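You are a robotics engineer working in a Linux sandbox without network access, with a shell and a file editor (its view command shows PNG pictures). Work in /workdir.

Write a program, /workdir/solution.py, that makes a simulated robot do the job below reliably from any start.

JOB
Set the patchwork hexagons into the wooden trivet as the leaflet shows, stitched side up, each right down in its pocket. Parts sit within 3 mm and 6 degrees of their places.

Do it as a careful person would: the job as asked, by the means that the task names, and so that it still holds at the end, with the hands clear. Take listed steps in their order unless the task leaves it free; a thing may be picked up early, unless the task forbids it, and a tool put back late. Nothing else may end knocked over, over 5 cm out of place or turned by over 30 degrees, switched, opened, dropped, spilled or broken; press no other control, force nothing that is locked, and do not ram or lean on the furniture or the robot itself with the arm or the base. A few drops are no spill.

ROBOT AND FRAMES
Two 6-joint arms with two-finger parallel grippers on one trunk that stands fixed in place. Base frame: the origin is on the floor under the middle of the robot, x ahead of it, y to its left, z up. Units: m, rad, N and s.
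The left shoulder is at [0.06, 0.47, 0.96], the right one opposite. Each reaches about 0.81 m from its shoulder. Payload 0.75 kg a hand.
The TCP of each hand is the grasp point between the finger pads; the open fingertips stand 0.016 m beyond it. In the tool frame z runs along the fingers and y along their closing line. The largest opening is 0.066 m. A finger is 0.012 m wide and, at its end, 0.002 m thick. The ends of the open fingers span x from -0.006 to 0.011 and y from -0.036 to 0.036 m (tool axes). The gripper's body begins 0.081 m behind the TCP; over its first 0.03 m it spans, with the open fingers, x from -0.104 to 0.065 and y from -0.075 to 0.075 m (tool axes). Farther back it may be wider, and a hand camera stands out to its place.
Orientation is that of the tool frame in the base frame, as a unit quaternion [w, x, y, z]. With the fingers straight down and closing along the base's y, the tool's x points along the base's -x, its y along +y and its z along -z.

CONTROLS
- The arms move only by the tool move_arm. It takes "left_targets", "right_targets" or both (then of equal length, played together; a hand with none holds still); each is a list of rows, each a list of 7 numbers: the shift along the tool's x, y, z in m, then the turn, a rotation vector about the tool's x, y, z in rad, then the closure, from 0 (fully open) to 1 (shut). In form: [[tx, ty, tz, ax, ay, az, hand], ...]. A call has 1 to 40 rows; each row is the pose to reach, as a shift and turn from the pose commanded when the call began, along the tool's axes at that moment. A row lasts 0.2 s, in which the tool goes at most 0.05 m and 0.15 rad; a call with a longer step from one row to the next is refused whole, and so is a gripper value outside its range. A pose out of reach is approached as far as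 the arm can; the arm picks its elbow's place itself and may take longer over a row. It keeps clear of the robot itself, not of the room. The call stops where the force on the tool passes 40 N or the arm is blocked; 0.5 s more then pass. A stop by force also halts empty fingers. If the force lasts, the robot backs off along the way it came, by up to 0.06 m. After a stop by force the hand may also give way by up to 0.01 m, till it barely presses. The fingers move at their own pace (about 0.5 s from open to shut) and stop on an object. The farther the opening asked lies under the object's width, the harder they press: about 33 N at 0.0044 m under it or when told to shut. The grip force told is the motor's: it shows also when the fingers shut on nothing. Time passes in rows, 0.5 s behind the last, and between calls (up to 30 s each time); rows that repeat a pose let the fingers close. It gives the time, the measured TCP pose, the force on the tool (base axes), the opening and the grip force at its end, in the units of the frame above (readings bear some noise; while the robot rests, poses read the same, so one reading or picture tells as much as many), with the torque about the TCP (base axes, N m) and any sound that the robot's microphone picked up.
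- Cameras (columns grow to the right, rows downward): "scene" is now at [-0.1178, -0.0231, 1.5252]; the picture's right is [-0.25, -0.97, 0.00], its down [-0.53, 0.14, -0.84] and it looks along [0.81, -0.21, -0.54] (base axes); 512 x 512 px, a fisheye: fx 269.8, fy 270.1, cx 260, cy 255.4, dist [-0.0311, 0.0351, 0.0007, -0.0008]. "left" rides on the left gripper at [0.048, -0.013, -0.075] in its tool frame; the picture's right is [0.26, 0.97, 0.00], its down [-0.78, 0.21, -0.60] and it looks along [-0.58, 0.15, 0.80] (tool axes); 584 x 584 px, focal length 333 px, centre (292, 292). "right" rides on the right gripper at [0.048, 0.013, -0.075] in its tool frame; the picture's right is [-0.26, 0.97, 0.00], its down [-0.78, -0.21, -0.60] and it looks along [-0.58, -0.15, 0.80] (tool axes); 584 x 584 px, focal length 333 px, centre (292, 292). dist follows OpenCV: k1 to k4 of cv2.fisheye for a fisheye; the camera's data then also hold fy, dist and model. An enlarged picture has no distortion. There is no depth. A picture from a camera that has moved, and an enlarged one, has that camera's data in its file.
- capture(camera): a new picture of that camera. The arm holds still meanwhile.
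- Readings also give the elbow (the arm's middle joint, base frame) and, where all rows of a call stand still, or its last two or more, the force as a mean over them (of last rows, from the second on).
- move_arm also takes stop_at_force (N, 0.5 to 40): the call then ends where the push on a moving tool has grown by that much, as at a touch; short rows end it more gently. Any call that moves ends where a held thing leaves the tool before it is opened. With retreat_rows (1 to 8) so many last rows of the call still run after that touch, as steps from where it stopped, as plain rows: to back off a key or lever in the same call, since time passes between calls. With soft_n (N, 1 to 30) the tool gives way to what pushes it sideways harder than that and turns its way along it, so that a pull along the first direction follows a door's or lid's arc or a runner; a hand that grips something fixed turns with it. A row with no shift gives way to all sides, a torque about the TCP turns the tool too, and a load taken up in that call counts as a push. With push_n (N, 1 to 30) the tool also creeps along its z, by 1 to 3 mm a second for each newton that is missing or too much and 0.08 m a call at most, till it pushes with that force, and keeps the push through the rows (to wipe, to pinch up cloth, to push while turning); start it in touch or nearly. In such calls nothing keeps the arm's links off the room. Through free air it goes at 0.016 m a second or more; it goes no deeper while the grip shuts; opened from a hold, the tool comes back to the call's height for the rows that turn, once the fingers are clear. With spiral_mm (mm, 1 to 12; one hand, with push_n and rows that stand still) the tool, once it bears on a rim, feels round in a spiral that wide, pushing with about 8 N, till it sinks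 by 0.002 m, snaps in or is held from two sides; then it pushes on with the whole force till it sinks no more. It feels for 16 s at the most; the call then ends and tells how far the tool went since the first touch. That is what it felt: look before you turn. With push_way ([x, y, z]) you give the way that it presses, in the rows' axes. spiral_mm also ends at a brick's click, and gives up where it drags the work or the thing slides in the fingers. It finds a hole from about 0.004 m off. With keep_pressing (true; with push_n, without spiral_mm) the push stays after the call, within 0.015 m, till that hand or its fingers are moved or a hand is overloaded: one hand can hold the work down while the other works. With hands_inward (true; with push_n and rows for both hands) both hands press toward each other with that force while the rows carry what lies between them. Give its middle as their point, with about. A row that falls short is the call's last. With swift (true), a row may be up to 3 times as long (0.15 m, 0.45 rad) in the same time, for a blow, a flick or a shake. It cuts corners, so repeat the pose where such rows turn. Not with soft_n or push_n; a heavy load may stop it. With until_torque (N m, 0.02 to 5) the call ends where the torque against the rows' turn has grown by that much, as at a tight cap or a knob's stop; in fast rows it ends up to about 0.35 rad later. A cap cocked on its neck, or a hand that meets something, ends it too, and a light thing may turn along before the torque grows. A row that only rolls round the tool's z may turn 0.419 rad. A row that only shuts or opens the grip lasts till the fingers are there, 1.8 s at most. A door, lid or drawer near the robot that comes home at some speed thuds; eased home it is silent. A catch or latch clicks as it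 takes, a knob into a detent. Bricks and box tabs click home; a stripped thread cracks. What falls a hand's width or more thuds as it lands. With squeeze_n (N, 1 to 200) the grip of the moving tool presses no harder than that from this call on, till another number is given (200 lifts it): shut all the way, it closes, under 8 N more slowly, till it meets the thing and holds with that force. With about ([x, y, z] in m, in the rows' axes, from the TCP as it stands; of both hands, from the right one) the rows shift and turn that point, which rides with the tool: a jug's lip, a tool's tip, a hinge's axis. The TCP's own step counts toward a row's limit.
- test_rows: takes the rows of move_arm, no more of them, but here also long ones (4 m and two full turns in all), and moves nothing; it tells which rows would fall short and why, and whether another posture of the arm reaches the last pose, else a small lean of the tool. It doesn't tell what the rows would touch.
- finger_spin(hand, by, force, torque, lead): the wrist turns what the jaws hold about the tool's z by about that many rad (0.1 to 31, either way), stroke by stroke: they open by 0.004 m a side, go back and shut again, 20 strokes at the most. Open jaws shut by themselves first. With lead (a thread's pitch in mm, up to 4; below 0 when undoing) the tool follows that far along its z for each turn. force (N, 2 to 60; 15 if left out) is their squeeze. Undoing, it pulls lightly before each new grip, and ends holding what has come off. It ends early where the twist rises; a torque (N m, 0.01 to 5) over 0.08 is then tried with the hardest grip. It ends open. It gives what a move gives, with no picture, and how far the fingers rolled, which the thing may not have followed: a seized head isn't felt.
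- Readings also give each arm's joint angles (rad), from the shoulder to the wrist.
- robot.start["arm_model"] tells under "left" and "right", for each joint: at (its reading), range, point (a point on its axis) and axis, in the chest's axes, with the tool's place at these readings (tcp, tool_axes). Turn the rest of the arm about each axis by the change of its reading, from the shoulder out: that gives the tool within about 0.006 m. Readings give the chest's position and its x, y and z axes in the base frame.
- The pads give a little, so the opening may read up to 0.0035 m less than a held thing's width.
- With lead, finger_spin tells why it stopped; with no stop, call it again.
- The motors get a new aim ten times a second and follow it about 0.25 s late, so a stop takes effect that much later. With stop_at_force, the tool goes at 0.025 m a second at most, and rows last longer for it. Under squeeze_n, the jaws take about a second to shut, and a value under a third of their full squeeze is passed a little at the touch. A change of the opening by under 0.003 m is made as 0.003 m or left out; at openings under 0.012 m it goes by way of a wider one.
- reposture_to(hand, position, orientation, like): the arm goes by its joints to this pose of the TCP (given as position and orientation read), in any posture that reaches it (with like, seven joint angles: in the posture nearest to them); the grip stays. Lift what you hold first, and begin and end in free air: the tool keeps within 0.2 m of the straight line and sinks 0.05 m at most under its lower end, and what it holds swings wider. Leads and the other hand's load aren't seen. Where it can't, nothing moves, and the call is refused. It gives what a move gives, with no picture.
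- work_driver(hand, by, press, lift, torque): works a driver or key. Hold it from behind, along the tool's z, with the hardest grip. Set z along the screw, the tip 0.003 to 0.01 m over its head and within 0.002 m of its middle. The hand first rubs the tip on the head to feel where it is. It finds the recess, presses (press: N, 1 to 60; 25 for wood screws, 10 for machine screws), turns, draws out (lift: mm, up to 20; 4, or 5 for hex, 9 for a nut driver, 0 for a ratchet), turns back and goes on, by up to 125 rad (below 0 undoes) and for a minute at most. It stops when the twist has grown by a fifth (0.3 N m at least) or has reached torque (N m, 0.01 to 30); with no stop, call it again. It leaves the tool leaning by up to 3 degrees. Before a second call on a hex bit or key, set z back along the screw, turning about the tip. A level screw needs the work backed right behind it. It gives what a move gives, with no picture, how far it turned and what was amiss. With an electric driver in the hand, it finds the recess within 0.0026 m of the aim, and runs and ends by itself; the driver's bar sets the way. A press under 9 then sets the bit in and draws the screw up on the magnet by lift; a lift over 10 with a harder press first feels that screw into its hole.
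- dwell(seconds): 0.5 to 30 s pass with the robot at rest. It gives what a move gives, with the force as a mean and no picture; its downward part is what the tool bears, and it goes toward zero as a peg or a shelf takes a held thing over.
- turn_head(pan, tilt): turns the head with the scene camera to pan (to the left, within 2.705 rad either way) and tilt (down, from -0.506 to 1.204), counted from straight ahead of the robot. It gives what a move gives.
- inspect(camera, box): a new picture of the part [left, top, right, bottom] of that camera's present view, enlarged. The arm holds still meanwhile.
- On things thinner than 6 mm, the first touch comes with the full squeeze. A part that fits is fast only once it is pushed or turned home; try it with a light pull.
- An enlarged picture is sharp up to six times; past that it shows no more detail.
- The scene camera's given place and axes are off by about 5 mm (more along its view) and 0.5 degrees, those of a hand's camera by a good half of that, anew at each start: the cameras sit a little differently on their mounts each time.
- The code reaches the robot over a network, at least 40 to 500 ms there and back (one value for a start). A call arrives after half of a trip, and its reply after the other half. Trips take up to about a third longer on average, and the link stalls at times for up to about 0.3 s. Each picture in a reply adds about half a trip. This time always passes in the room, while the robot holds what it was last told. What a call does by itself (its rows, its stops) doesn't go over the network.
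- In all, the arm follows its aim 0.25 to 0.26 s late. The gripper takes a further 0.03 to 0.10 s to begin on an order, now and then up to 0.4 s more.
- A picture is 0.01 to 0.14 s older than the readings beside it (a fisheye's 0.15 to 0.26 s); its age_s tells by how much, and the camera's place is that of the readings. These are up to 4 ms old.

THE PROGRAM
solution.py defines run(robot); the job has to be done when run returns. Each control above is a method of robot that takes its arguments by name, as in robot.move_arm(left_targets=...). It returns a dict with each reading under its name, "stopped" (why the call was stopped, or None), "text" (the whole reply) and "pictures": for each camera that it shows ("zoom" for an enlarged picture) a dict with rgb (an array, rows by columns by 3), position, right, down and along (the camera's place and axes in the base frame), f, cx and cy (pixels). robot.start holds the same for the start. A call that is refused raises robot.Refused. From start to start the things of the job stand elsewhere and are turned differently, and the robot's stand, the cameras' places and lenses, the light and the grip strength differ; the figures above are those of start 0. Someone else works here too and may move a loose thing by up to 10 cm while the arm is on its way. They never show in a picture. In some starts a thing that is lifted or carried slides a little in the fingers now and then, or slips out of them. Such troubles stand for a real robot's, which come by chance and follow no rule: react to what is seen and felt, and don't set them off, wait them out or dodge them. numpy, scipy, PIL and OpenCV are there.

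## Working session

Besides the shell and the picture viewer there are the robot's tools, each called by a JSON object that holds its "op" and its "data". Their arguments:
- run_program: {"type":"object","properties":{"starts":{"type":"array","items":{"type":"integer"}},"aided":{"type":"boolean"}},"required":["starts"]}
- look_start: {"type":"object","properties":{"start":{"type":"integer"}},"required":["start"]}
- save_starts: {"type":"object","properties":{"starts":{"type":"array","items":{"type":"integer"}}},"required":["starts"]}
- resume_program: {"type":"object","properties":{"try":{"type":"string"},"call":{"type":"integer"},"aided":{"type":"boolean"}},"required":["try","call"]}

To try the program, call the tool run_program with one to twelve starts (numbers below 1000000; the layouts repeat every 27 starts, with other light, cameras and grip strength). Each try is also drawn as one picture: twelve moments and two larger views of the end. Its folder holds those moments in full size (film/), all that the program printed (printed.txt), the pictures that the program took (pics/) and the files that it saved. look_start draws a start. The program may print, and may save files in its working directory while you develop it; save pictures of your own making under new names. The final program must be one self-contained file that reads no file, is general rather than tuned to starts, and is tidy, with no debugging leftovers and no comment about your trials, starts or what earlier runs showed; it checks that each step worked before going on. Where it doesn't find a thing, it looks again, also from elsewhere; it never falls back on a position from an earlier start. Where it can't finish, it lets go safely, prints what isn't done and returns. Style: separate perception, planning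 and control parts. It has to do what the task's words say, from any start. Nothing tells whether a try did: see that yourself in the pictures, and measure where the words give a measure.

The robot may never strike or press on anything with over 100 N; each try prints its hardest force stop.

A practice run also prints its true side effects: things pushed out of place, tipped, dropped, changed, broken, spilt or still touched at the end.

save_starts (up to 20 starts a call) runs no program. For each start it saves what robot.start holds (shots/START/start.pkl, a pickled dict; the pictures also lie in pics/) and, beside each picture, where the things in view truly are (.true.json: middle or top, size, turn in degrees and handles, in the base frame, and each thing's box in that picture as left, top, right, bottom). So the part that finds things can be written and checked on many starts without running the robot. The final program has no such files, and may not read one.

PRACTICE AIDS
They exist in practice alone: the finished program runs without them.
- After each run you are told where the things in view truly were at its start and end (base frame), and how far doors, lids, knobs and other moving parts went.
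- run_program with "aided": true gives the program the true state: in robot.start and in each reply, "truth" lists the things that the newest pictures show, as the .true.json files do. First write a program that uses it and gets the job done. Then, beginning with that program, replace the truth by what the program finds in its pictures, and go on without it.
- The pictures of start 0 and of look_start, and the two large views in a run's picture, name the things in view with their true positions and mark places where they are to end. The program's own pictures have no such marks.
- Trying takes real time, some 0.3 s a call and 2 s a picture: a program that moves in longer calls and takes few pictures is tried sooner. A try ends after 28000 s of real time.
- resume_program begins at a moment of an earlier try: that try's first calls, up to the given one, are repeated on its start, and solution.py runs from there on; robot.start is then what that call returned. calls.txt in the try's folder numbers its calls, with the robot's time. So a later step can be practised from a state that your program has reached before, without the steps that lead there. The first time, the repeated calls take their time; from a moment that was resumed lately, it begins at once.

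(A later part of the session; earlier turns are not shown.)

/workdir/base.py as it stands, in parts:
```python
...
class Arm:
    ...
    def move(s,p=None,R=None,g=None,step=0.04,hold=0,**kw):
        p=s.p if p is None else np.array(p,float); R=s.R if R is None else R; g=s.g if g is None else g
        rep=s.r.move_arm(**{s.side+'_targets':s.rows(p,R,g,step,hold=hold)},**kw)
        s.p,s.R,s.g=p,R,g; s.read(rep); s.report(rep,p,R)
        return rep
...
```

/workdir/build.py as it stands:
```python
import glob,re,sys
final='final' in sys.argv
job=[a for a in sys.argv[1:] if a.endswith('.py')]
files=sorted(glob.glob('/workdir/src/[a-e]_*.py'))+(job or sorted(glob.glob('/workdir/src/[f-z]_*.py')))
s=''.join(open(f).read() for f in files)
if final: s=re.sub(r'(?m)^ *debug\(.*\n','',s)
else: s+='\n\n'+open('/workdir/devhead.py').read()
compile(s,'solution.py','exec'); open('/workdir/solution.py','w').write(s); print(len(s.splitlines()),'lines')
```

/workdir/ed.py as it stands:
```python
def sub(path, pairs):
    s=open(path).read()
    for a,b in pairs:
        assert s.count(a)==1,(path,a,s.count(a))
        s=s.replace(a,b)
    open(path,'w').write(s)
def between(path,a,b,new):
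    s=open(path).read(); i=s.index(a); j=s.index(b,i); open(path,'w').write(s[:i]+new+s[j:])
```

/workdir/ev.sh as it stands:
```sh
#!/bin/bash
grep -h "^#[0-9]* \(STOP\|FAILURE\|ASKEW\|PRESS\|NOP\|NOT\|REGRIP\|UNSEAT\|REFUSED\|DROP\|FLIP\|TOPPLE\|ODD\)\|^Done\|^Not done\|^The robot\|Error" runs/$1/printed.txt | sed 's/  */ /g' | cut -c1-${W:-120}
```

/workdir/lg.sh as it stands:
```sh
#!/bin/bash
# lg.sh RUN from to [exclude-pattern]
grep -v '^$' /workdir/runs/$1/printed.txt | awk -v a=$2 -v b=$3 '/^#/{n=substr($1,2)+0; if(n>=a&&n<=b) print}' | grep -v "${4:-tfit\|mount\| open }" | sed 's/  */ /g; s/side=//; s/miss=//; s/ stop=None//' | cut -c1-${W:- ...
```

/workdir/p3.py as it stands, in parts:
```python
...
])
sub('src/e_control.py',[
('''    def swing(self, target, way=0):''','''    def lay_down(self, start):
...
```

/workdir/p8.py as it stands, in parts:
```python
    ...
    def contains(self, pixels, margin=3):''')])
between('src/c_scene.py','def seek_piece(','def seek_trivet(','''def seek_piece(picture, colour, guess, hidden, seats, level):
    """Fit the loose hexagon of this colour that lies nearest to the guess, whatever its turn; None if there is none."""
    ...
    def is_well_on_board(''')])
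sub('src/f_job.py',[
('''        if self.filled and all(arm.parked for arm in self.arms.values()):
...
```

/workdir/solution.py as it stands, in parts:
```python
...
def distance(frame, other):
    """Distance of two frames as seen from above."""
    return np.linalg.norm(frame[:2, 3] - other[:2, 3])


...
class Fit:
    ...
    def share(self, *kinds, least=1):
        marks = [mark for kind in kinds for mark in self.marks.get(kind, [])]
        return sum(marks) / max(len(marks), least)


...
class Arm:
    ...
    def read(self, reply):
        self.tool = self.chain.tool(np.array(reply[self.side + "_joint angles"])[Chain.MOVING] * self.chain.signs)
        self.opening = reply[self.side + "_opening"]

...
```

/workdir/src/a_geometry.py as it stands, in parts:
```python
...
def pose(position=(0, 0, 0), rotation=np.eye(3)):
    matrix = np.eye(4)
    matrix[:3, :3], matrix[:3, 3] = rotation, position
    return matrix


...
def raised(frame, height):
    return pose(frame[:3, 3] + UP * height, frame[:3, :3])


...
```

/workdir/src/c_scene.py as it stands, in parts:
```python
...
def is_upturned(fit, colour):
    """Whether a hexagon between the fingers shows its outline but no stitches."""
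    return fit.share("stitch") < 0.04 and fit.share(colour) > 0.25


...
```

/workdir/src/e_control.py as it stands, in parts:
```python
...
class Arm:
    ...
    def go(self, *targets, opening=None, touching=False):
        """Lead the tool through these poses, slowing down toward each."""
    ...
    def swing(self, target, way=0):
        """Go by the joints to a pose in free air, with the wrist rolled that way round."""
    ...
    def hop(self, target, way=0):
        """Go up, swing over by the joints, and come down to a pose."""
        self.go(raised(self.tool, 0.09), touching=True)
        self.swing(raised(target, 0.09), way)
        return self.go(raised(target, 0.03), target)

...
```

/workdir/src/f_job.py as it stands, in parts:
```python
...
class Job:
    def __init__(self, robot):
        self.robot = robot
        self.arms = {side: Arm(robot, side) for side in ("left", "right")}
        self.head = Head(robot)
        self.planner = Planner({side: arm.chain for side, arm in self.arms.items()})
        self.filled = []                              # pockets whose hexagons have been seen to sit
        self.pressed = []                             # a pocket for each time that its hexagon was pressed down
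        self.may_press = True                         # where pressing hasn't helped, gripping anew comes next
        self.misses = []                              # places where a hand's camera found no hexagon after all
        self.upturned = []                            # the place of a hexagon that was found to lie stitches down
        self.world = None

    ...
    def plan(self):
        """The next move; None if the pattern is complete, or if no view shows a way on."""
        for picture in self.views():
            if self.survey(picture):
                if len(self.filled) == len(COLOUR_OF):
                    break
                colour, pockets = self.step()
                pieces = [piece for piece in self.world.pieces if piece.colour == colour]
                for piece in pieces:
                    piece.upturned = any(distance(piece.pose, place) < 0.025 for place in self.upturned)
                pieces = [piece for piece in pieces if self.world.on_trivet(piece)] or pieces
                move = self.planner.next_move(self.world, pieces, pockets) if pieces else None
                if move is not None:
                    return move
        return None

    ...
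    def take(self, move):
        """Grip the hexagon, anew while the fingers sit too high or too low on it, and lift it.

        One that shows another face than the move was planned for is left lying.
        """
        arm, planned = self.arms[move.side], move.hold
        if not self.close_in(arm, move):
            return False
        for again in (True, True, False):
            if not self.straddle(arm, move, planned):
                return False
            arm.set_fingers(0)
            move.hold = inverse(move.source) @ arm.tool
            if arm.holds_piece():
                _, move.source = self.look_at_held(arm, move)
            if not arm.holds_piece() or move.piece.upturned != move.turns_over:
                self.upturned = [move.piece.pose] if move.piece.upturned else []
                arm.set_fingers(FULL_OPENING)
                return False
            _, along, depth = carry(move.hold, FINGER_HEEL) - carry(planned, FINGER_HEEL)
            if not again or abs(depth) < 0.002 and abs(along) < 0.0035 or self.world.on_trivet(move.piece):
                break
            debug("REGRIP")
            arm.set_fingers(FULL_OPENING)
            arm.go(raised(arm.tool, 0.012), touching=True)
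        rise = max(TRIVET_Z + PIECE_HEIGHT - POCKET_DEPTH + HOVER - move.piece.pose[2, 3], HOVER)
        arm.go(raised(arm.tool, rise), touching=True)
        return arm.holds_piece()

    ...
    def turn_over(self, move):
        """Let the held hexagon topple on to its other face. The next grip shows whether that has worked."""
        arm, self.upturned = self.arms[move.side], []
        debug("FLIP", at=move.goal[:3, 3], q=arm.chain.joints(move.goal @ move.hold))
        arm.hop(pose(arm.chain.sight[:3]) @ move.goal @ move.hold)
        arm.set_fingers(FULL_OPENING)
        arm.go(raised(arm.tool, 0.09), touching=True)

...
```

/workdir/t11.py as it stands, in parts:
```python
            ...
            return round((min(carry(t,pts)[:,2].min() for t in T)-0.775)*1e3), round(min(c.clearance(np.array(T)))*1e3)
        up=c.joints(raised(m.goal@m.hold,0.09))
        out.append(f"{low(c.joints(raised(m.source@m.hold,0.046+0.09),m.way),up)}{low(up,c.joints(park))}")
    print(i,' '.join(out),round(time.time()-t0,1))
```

```bash
cd /workdir && export OMP_NUM_THREADS=1 && python - <<'E'
from ed import *
sub('src/e_control.py',[
('''        """Go up, swing over by the joints, and come down to a pose."""
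        self.go(raised(self.tool, 0.09), touching=True)
        self.swing(raised(target, 0.09), way)
''','''        """Go high up, swing over by the joints, and come down to a pose."""
        self.go(raised(self.tool, 0.15), touching=True)
        self.swing(raised(target, 0.15), way)
''')])
E
sed -i 's/m.hold,0.09))/m.hold,0.15))/; s/0.046+0.09/0.046+0.15/' t11.py && python t11.py | cut -c1-140 | head -8
cat > x_flip.py <<'E'
MOST_MOVES=16
_up=is_upturned; _to=Job.turn_over; _FL=[]
def is_upturned(fit,colour):
    return _up(fit,colour) if colour in _FL else True
def _turn(self,move):
    _FL.append(move.piece.colour); _to(self,move)
Job.turn_over=_turn
E
python mkres.py "[]" x_flip.py
```

```text
0 (49, 86)(133, 42) (133, 318)(133, 42) (47, 90)(133, 42) (133, 90)(133, 42) (69, 90)(133, 42) 1.2
2 (128, 144)(133, 42) (132, 130)(133, 42) (132, 144)(133, 42) (133, 130)(133, 42) (133, 163)(133, 42) 1.8
4 (82, 98)(133, 42) (76, 142)(133, 42) (54, 98)(133, 42) (49, 107)(133, 42) (133, 134)(133, 42) 2.4
6 (56, 101)(133, 42) (60, 208)(133, 42) (62, 101)(133, 42) (104, 101)(133, 42) (133, 99)(133, 42) 1.2
8 (46, 89)(133, 42) (133, 83)(133, 42) (49, 89)(133, 42) (133, 89)(133, 42) (71, 89)(133, 42) 1.7
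10 (56, 97)(133, 42) (129, 173)(133, 42) (62, 97)(133, 42) (133, 173)(133, 42) (133, 88)(133, 42) 1.1
12 (133, 173)(133, 42) (123, 173)(133, 42) (133, 173)(133, 42) (92, 131)(133, 42) (72, 140)(133, 42) 1.7
14 (56, 97)(133, 42) (131, 187)(133, 42) (61, 97)(133, 42) (48, 122)(133, 42) (133, 97)(133, 42) 0.9
1512 lines
```

{"op": "resume_program", "data": {"try": "013_start38", "call": 2}}

```text
start 38: the program ran to its end; ended at 509 s after 293 calls; force stops 0; side effects: none; picture: runs/025_start38/film.png
truly, at the start (base frame, m): trivet base middle [0.52, 0.1, 0.756], turned -90.0 degrees; yellow hexagon middle [0.554, 0.287, 0.756], turned 118.0 degrees; yellow hexagon middle [0.637, 0.287, 0.756], turned 105.0 degrees; red hexagon middle [0.512, -0.172, 0.756], turned 123.0 degrees; red hexagon middle [0.637, -0.087, 0.756], turned 124.0 degrees; pink hexagon middle [0.619, -0.225, 0.755], turned -167.0 degrees; pink hexagon middle [0.47, 0.287, 0.756], turned 103.0 degrees; blue hexagon middle [0.595, 0.372, 0.756], turned 107.0 degrees; blue hexagon middle [0.339, -0.08, 0.756], turned -14.0 degrees; blue hexagon middle [0.344, 0.278, 0.756], turned -15.0 degrees; blue hexagon middle [0.47, -0.087, 0.756], turned 100.0 degrees; green hexagon middle [0.512, 0.372, 0.756], turned 138.0 degrees; green hexagon middle [0.419, -0.23, 0.754], turned 9.0 degrees; green hexagon middle [0.413, 0.389, 0.756], turned -124.0 degrees; green hexagon middle [0.554, -0.087, 0.756], turned 98.0 degrees; trivet parts board middle [0.512, 0.1, 0.744], turned -90.0 degrees
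truly, at the end (base frame, m): trivet base middle [0.52, 0.101, 0.756], turned -90.0 degrees; yellow hexagon middle [0.531, 0.101, 0.766], turned 90.0 degrees; yellow hexagon middle [0.482, 0.101, 0.766], turned 91.0 degrees; red hexagon middle [0.507, 0.144, 0.766], turned 30.0 degrees; red hexagon middle [0.506, 0.057, 0.766], turned 151.0 degrees; pink hexagon middle [0.621, -0.224, 0.756], turned -169.0 degrees; pink hexagon middle [0.47, 0.287, 0.756], turned 103.0 degrees; blue hexagon middle [0.595, 0.372, 0.756], turned 107.0 degrees; blue hexagon middle [0.339, -0.08, 0.756], turned -14.0 degrees; blue hexagon middle [0.344, 0.278, 0.756], turned -15.0 degrees; blue hexagon middle [0.47, -0.087, 0.756], turned 100.0 degrees; green hexagon middle [0.512, 0.372, 0.756], turned 138.0 degrees; green hexagon middle [0.419, -0.23, 0.754], turned 9.0 degrees; green hexagon middle [0.413, 0.389, 0.756], turned -124.0 degrees; green hexagon middle [0.554, -0.087, 0.756], turned 98.0 degrees; red napkin middle [0.645, 0.524, 0.762], its own corners [[0.556, 0.609, 0.759], [0.555, 0.444, 0.744], [0.724, 0.443, 0.771], [0.72, 0.609, 0.779]], 42% lying open
```

```bash
cd /workdir && ./ev.sh 025_start38; grep -a "^#[0-9]* \(held\|PLAN\|FLIP\|SEATED\)" runs/025_start38/printed.txt | sed 's/  */ /g; s/d=\[[^]]*\]//; s/slip=\[[^]]*\]//; s/miss=.*//; s/heel.*//' | cut -c1-110 | head -80
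```

```text
#7 FAILURE side=left at=[0.576 0.314 0.769]
#11 FAILURE side=left at=[0.643 0.29 0.77 ]
#15 FLIP at=[ 0.398 -0.149 0.797] q=[-0.883 1.121 1.124 -2.036 0.762 2.346]
#15 REFUSED
#28 FAILURE side=left at=[ 0.384 -0.133 0.762]
#33 REGRIP
#34 REGRIP
#34 FAILURE side=left at=[ 0.389 -0.134 0.77 ]
#39 FLIP at=[0.625 0.244 0.789] q=[-0.167 0.895 1.673 -2.258 0.906 2.688]
#39 REFUSED
#53 FAILURE side=right at=[ 0.513 -0.171 0.765]
#58 FLIP at=[ 0.38 -0.142 0.789] q=[ 0.422 1.149 1.03 0.962 1.868 -2.364]
#63 REGRIP
#64 REGRIP
#75 FAILURE side=left at=[ 0.399 -0.148 0.771]
#80 FLIP at=[ 0.64 -0.129 0.789] q=[ 0.689 0.993 1.401 -2.285 0.706 2.577]
#80 REFUSED
#101 FAILURE side=right at=[ 0.622 -0.225 0.765]
Not done. Hexagons not set: pink, pink, blue, blue, blue, blue, green, green, green, green
#4 PLAN side=left lean=28.0 pocket=(0.5, 0) cost=0.01 at=[0.55 0.288 0.765] col=yellow
#7 held  sc=0.7325 st=0.9421 ol=0.6277 
#8 PLAN side=left lean=28.0 pocket=(0.5, 0) cost=0.01 at=[0.633 0.288 0.765] col=yellow
#11 held  sc=0.8335 st=0.9705 ol=0.7649 
#12 PLAN side=left lean=40.0 pocket=None cost=3.3059 at=[0.636 0.289 0.765] col=yellow
#15 held  sc=0.6041 st=0.9108 ol=0.4726 
#15 FLIP at=[ 0.398 -0.149 0.797] q=[-0.883 1.121 1.124 -2.036 0.762 2.346]
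#16 PLAN side=left lean=28.0 pocket=(0.5, 0) cost=0.0107 at=[0.567 0.311 0.765] col=yellow
#19 held  sc=0.7419 st=0.9317 ol=0.647 
#20 held  sc=0.8936 st=0.9506 ol=0.8651 
#21 held  sc=0.8763 st=0.9607 ol=0.8341 
#22 held  sc=0.8801 st=0.9612 ol=0.8396 
#23 SEATED pocket=(0.5, 0) 
#25 PLAN side=left lean=33.0 pocket=(-0.5, 0) cost=0.0225 at=[ 0.38 -0.135 0.765] col=yellow
#28 held  sc=0.3726 st=0.002 ol=0.5578 
#30 PLAN side=left lean=44.0 pocket=None cost=2.9898 at=[ 0.379 -0.135 0.765] col=yellow
#33 held  sc=0.4257 st=0.0 ol=0.6081 
#34 held  sc=0.4932 st=0.0 ol=0.7046 
#36 PLAN side=left lean=44.0 pocket=None cost=3.7227 at=[ 0.378 -0.135 0.765] col=yellow
#39 held  sc=0.5197 st=0.0 ol=0.7424 
#39 FLIP at=[0.625 0.244 0.789] q=[-0.167 0.895 1.673 -2.258 0.906 2.688]
#41 PLAN side=left lean=28.0 pocket=(-0.5, 0) cost=0.01 at=[0.602 0.243 0.765] col=yellow
#44 held  sc=0.8022 st=0.9795 ol=0.7135 
#45 held  sc=0.7664 st=0.9607 ol=0.6693 
#46 held  sc=0.7322 st=0.9684 ol=0.6141 
#47 held  sc=0.7516 st=0.9735 ol=0.6406 
#48 SEATED pocket=(-0.5, 0) 
#50 PLAN side=right lean=33.0 pocket=(0, -1) cost=0.3175 at=[ 0.509 -0.169 0.765] col=red
#53 held  sc=0.6777 st=0.8835 ol=0.5749 
#55 PLAN side=right lean=44.0 pocket=None cost=2.9029 at=[ 0.509 -0.172 0.765] col=red
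#58 held  sc=0.7758 st=0.8662 ol=0.737 
#58 FLIP at=[ 0.38 -0.142 0.789] q=[ 0.422 1.149 1.03 0.962 1.868 -2.364]
#60 PLAN side=right lean=37.0 pocket=(0, -1) cost=0.3292 at=[ 0.633 -0.084 0.765] col=red
#63 held  sc=0.8127 st=0.9417 ol=0.7482 
#64 held  sc=0.7887 st=0.9349 ol=0.7155 
#65 held  sc=0.8346 st=0.9414 ol=0.7812 
#66 held  sc=0.8222 st=0.9681 ol=0.7597 
#67 held  sc=0.8344 st=0.9601 ol=0.7805 
#68 held  sc=0.7666 st=0.9708 ol=0.6791 
#69 held  sc=0.8054 st=0.9716 ol=0.7342 
#70 SEATED pocket=(0, -1) 
#72 PLAN side=left lean=40.0 pocket=(0, 1) cost=1.0017 at=[ 0.393 -0.147 0.765] col=red
#75 held  sc=0.5452 st=0.0088 ol=0.775 
#77 PLAN side=right lean=44.0 pocket=None cost=3.2073 at=[ 0.392 -0.147 0.765] col=red
#80 held  sc=0.6077 st=0.0321 ol=0.8544 
#80 FLIP at=[ 0.64 -0.129 0.789] q=[ 0.689 0.993 1.401 -2.285 0.706 2.577]
#82 PLAN side=right lean=28.0 pocket=None cost=1.52 at=[ 0.625 -0.134 0.765] col=red
#85 held  sc=0.8123 st=0.9815 ol=0.7277 
#86 held  sc=0.8884 st=0.9877 ol=0.8388 
#88 PLAN side=left lean=28.0 pocket=(0, 1) cost=0.01 at=[ 0.369 -0.013 0.765] col=red
#91 held  sc=0.7932 st=0.9724 ol=0.7035 
#92 held  sc=0.8378 st=0.9775 ol=0.7679 
#93 held  sc=0.8483 st=0.9786 ol=0.7832 
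#94 held  sc=0.8515 st=0.9833 ol=0.7857 
#95 held  sc=0.8278 st=0.9798 ol=0.7518 
#96 SEATED pocket=(0, 1) 
#98 PLAN side=right lean=33.0 pocket=(-1.5, 0) cost=0.0225 at=[ 0.614 -0.219 0.765] col=pink
#101 held  sc=0.5792 st=0.8735 ol=0.4321 
```

```bash
cd /workdir && W=190 ./lg.sh 025_start38 30 35; W=190 ./lg.sh 025_start38 60 66
```

```text
#30 check worst=0.6112 low=0.663
#30 survey tv=[0.504 0.102] yaw=0.1 q=0.5727 p=y1.24 r1.30 r1.27 p1.10 p1.00~ b1.45 b1.32 b1.26~ b1.19~ g1.33 g1.28~ g1.27 g1.25 spots=89
#30 PLAN left lean=44.0 pocket=None cost=2.9898 at=[ 0.379 -0.135 0.765] col=yellow
#30 swing l t=146.0
#31 piece d=[ 9.9 -4.3 6.4 | -0.8 -0.9 -0.7] sc=0.3934 st=0.0 ol=0.5621
#31 move l n=4 err=[ 1.7 0.5 -3.3 | -0.0 -0.4 0.3] o=0.0659
#32 piece d=[ 0.5 2.0 1.7 | -0.3 -0.3 2.3] sc=0.4177 st=0.0 ol=0.5967
#32 move l n=2 err=[ -0.2 -0.4 -0.0 | 0.1 -0.1 -0.1] o=0.0659
#32 move l n=2 err=[ 1.2 0.6 2.7 | -0.1 -0.3 -0.1] o=0.0659
#32 straddle off=[-1.3 -0.5 2.7]
#32 shut o=0.0451
#33 held slip=[ -0.6 -1.6 -0.7 | 3.7 0.6 -0.6] sc=0.4257 st=0.0 ol=0.6081 heel=[-0.1 -5.4 -3.3]
#33 REGRIP
#33 move l n=1 err=[ 0.2 0.5 0.4 | 0.0 -0.5 -0.2] o=0.0659
#33 move l n=2 err=[ 1.1 -0.2 -0.7 | 0.0 -0.2 0.3] o=0.0659
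#33 move l n=2 err=[ 0.0 -1.6 3.5 | -0.2 0.0 -0.2] o=0.0659
#33 straddle off=[-0.2 1.9 3.4]
#33 shut o=0.0451
#34 held slip=[ -0.1 -1.2 -0.5 | 1.6 1.6 0.6] sc=0.4932 st=0.0 ol=0.7046 heel=[-0.3 -3.1 -2.6]
#34 REGRIP
#34 move l n=1 err=[ -0.6 0.7 -1.9 | 0.0 -0.3 -0.0] o=0.0659
#34 move l n=2 err=[ -0.8 -1.8 1.3 | -0.2 -0.3 0.1] o=0.0659
#34 move l n=2 err=[ -1.2 -4.0 8.2 | -0.7 -0.3 -0.3] o=0.0659
#34 straddle off=[0.6 5.1 7.9]
#34 FAILURE left at=[ 0.389 -0.134 0.77 ]
#34 move l n=3 err=[ -1.2 0.8 -1.0 | 0.1 -0.1 -0.1] o=0.0659
#34 swing l t=176.4
#60 check worst=0.607 low=0.6045
#60 survey tv=[0.504 0.101] yaw=0.2 q=0.6009 p=r1.41 r1.31 p1.03~ p1.01 b1.45 b1.33 b1.26~ b1.16~ g1.33 g1.30~ g1.28 g1.25 spots=92
#60 PLAN right lean=37.0 pocket=(0, -1) cost=0.3292 at=[ 0.633 -0.084 0.765] col=red
#60 swing r t=306.6
#61 piece d=[ 4.9 -0.7 -0.3 | -0.6 -0.3 -0.7] sc=0.8852 st=0.974 ol=0.8472
#61 move r n=4 err=[ -1.5 0.6 -1.7 | -0.1 0.3 0.2] o=0.0659
#62 piece d=[ -0.7 0.6 0.8 | -0.7 0.1 -0.3] sc=0.8704 st=0.9693 ol=0.8209
#62 move r n=2 err=[ -1.2 -2.1 -2.4 | -0.3 0.1 -0.1] o=0.0659
#62 move r n=2 err=[ -0.8 -1.2 -5.7 | -0.4 0.5 -0.1] o=0.0659
#62 straddle off=[ 1.1 -0.9 -5.8]
#62 shut o=0.0451
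#63 held slip=[ 2.3 0.1 -0.3 | 0.0 0.5 0.3] sc=0.8127 st=0.9417 ol=0.7482 heel=[ 0.2 -5.4 -14.6]
#63 REGRIP
#63 move r n=1 err=[ -1.3 -0.2 -3.6 | 0.0 0.4 0.0] o=0.0659
#63 move r n=2 err=[ -1.3 2.2 1.9 | 0.1 0.0 0.2] o=0.0659
#63 move r n=2 err=[ -0.4 0.5 -3.4 | -0.2 0.0 0.1] o=0.0659
#63 straddle off=[-0.5 -0.3 -3.4]
#63 shut o=0.0451
#64 held slip=[ -0.2 -0.2 -0.8 | -0.2 -0.2 0.1] sc=0.7887 st=0.9349 ol=0.7155 heel=[ 0.1 -3.8 -9.2]
#64 REGRIP
#64 move r n=1 err=[ -0.6 -0.6 -0.0 | 0.2 -0.1 -0.2] o=0.0659
#64 move r n=2 err=[ -0.9 1.1 -1.3 | 0.2 0.4 -0.1] o=0.0659
#64 move r n=2 err=[ 0.1 0.5 0.9 | -0.1 0.1 -0.2] o=0.0659
#64 straddle off=[-0.4 0.1 0.9]
#64 shut o=0.0451
#65 held slip=[ 0.1 -0.0 -0.4 | 0.2 -0.0 -0.7] sc=0.8346 st=0.9414 ol=0.7812 heel=[ 0.2 -3.2 -4.8]
#65 move r n=3 err=[ 0.7 -0.5 -0.6 | -0.1 -0.0 -0.2] o=0.0451
#65 move r n=11 err=[ -1.3 0.6 -1.3 | 0.1 -0.1 0.0] o=0.0451
#66 held slip=[ 0.0 0.2 -2.2 | -3.9 -0.2 0.2] sc=0.8222 st=0.9681 ol=0.7597 heel=[ 0.2 -3.2 -2.7]
#66 set [ -1.6 -3.2 33.4 | -4.1 0.9 0.2] sight=[ 2.7 0.9 -1.3 | -0.7 -1.0 0.1]
#66 move r n=4 err=[ 2.1 -2.1 0.5 | -0.2 -0.1 -0.2] o=0.0451
```

```bash
cd /workdir && export OMP_NUM_THREADS=1 && python - <<'E'
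from ed import *
sub('src/c_scene.py',[
('''    """Whether a hexagon between the fingers shows its outline but no stitches."""
    return fit.share("stitch") < 0.04 and fit.share(colour) > 0.25
''','''    """Whether a hexagon between the fingers shows its outline but no stitches. On pink they are faint at best."""
    return fit.share("stitch") < (0.04 if colour == "pink" else 0.15) and fit.share(colour) > 0.25
'''),
])
sub('src/f_job.py',[
('''        self.upturned = []                            # the place of a hexagon that was found to lie stitches down
''','''        self.upturned = None                          # the pose of a hexagon that was found to lie stitches down
'''),
('''                for piece in pieces:
                    piece.upturned = any(distance(piece.pose, place) < 0.025 for place in self.upturned)
''','''                if pieces and self.upturned is not None:
                    min(pieces, key=lambda piece: distance(piece.pose, self.upturned)).upturned = True
'''),
("                self.upturned = [move.piece.pose] if move.piece.upturned else []\n","                self.upturned = move.source if move.piece.upturned else None\n"),
("        arm, self.upturned = self.arms[move.side], []\n","        arm, self.upturned = self.arms[move.side], None\n"),
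])
E
python build.py final && awk 'length>125{print FILENAME": "FNR": "length}' solution.py | wc -l; awk '{print length}' solution.py | sort -n | tail -30 | tr '\n' ' '; grep -n "debug\|show6" solution.py
cat > lint.py <<'E'
import ast,re,sys,collections
s=open('solution.py').read(); t=ast.parse(s)
names=collections.Counter(re.findall(r'[A-Za-z_]\w*',s))
for n in ast.walk(t):
    if isinstance(n,(ast.FunctionDef,ast.ClassDef)) and names[n.name]<2: print('unused def',n.name)
    if isinstance(n,ast.FunctionDef):
        st={x.id for x in ast.walk(n) if isinstance(x,ast.Name) and isinstance(x.ctx,ast.Store)}|{a.arg for a in n.args.args}
        ld={x.id for x in ast.walk(n) if isinstance(x,ast.Name) and isinstance(x.ctx,ast.Load)}
        for v in st-ld-{'_','self'}: print('unused local',n.name,v)
    if isinstance(n,ast.Attribute) and isinstance(n.ctx,ast.Store) and not any(isinstance(x,ast.Attribute) and x.attr==n.attr and isinstance(x.ctx,ast.Load) for x in ast.walk(t)): print('unused attr',n.attr)
top={x.id for n in t.body if isinstance(n,ast.Assign) for x in ast.walk(n) if isinstance(x,ast.Name) and isinstance(x.ctx,ast.Store)}
for v in top:
    if names[v]<2: print('unused const',v)
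import builtins
defined=top|{n.name for n in ast.walk(t) if isinstance(n,(ast.FunctionDef,ast.ClassDef))}|{x.id for x in ast.walk(t) if isinstance(x,ast.Name) and isinstance(x.ctx,ast.Store)}|{a.arg for a in ast.walk(t) if isinstance(a,ast.arg)}|set(dir(builtins))|{'np','cv2','itertools','Rotation','refusal'}
print('undefined',{x.id for x in ast.walk(t) if isinstance(x,ast.Name)}-defined)
E
python lint.py
```

```text
1459 lines
14
121 121 122 122 122 122 122 122 122 123 123 123 124 125 125 125 126 126 126 126 127 127 127 128 128 130 130 130 132 132 unused def tilt_of
undefined set()
```

```bash
cd /workdir && grep -n "tilt_of" src/*.py *.py | grep -v solution | head; for f in src/*.py; do grep -v '^ *debug(' $f | awk -v f=$f 'length>120{print f": "$0}'; done
```

```text
src/a_geometry.py:99:def tilt_of(frame):
pk2.py:21:            print(name[-3:],held[0][0],pale,len(P),'sd',show6(D.std(0)),'sh %.2f'%np.mean(S),'| hover',show6(difference(hv[-1].pose,hv[0].pose)),[round(f.share('pink'),2) for f in hv],'tilt',[round(np.degrees(tilt_of(f.pose)),1) for f in hv])
src/a_geometry.py:                          for x, z in ((-0.0966, -0.0853), (-0.1064, -0.1062), (-0.07, -0.1), (0.066, -0.072), (0.066, -0.11))])
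src/b_vision.py:             darker = ramp(colour[:, :-10].min(-1) - colour[:, 10:].min(-1), 10, 45) * (colour[:, :-10, 0] > colour[:, 10:, 0] + 6)
src/b_vision.py:     return [(*(np.vstack([line[part] for line in lines if line[3] == kind]) for part in range(3)), kind) for kind in kinds]
src/b_vision.py:                                                   jacobian.T @ (weights * misses) + stiffness @ difference(prior, frame)))
src/c_scene.py:         likely = (cv2.GaussianBlur(self.counts, (0, 0), 2.5) + 1e-9) * np.exp(-(middles[:, None] ** 2 + middles ** 2) / 0.04)
src/c_scene.py:         lines = shown(picture, trivet_lines(picture, trivet, filled), lambda points: behind_pieces(points, picture.eye, seats))
src/c_scene.py:     score = ring_mean(board, TRIVET_RADIUS + 0.008, TRIVET_RADIUS + 0.03) - 2 * ring_mean(board, 0, TRIVET_RADIUS - 0.005)
src/c_scene.py:     return best_fit(picture, trivet_model(picture, filled), guesses, [0.02, 0.02, 1e-4, 1e-3, 1e-3, 0.2], 0.008, enough=0.4)
src/c_scene.py:     for place, yaw in itertools.product(sorted(places, key=remoteness)[:1] + [guess[:3, 3]], (0, SIXTH / 3, -SIXTH / 3)):
src/c_scene.py:         fit = max(fit, best_fit(picture, model, guesses, [0.02] * 3 + [0.1] * 3, 0.01, enough=0.5), key=lambda fit: fit.score)
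src/c_scene.py:             outline = np.array([FINGER_HEEL, FINGER_TOE, back, back + 0.075 * FINGER_BACK, FINGER_HEEL + 0.09 * FINGER_BELLY])
src/c_scene.py:         points = np.vstack([FINGER_TOE + [0, FINGER_TIP, 0] + lengths * FINGER_BACK, FINGER_HEEL + lengths * FINGER_BELLY,
src/c_scene.py:             self.pieces += sorted((piece for piece in found if piece.score > 0), key=lambda piece: -piece.score)[:wanted]
src/c_scene.py:             picture.sample(picture.likeness("board"), around).sum() > 3 * picture.sample(picture.likeness("wood"), around).sum() + 2
src/d_planning.py:         self.upper, self.fore, self.hand = np.linalg.norm([elbow - shoulder, wrist - elbow, model["tcp"] - wrist], axis=1)
src/d_planning.py:                          np.arccos(np.clip(rest[..., 2, 2], -1, 1)), roll + 2 * np.pi * way * (roll * way < -np.pi / 2)], -1)
src/d_planning.py:         """A cost that grows from 0 as joints near their ends or stand straight, or the hand leans inward or nears the body."""
src/d_planning.py:         """Poses of the tool on the straight way of the joints from first to last, each within a row of the one before."""
src/d_planning.py:     """For an array of tool poses, a cost that grows from 0 as the hand nears these hexagons, the trivet or the table."""
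src/d_planning.py:             holds = Holds(self.chains, self.grips, piece.pose, FULL_OPENING, world.obstacles(piece), world.trivet, TAKE_EASES)
src/d_planning.py:         room = [min([distance(place, world.trivet) - 0.1] + [distance(place, other) for other in others]) for place in places]
src/d_planning.py:             extra = crowding(goals @ hold, FULL_OPENING, others, world.trivet) + 60 * height + ramp(np.array(room), 0.085, 0.06)
src/e_control.py:                                             orientation=np.roll(Rotation.from_matrix(aim[:3, :3]).as_quat(), 1).tolist())
src/e_control.py:         self.swing(pose(self.chain.base[:3, 3] + [0.22, 0.12 * outward, 0.04], turn(UP * 0.5 * outward) @ np.diag([-1, 1, -1])))
src/f_job.py:         uncovered = all(arm.parked for arm in self.arms.values()) and not any(map(self.world.on_trivet, self.world.pieces))
src/f_job.py:         """Look closely from the head whether all hexagons still sit. Where one doesn't, its pocket counts as empty again."""
src/f_job.py:         trivet = fit_model(picture, trivet_model(picture, self.filled), place, [0.02] * 3 + [0.01, 0.01, 0.1], 0.006).pose
src/f_job.py:         fit = seek_piece(picture, piece.colour, guess, hidden, seats, piece.level and distance(guess, piece.pose) < 0.03)
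src/f_job.py:         """Draw the open hand up from a pocket at about this pose, and count it as filled if its hexagon is seen to sit."""
src/f_job.py:                 if (better.side, better.way) != (move.side, move.way) or abs(yaw_of(inverse(better.source) @ source)) > SIXTH / 2:
src/f_job.py:         if not arm.bring(raised(nudged(move.goal, arm.chain.sight) @ move.hold, 0.05), move.way) or not arm.holds_piece():
src/f_job.py:                 circle = [tool_at(radius * np.cos(angle), radius * np.sin(angle), ENTRY) for angle in np.arange(7) * SIXTH + rubs]
src/f_job.py:         circle = [tool_at(downhill / 2 + 0.005 * np.array([np.cos(angle), np.sin(angle)]), -0.002) for angle in np.arange(10) * 0.7]
```

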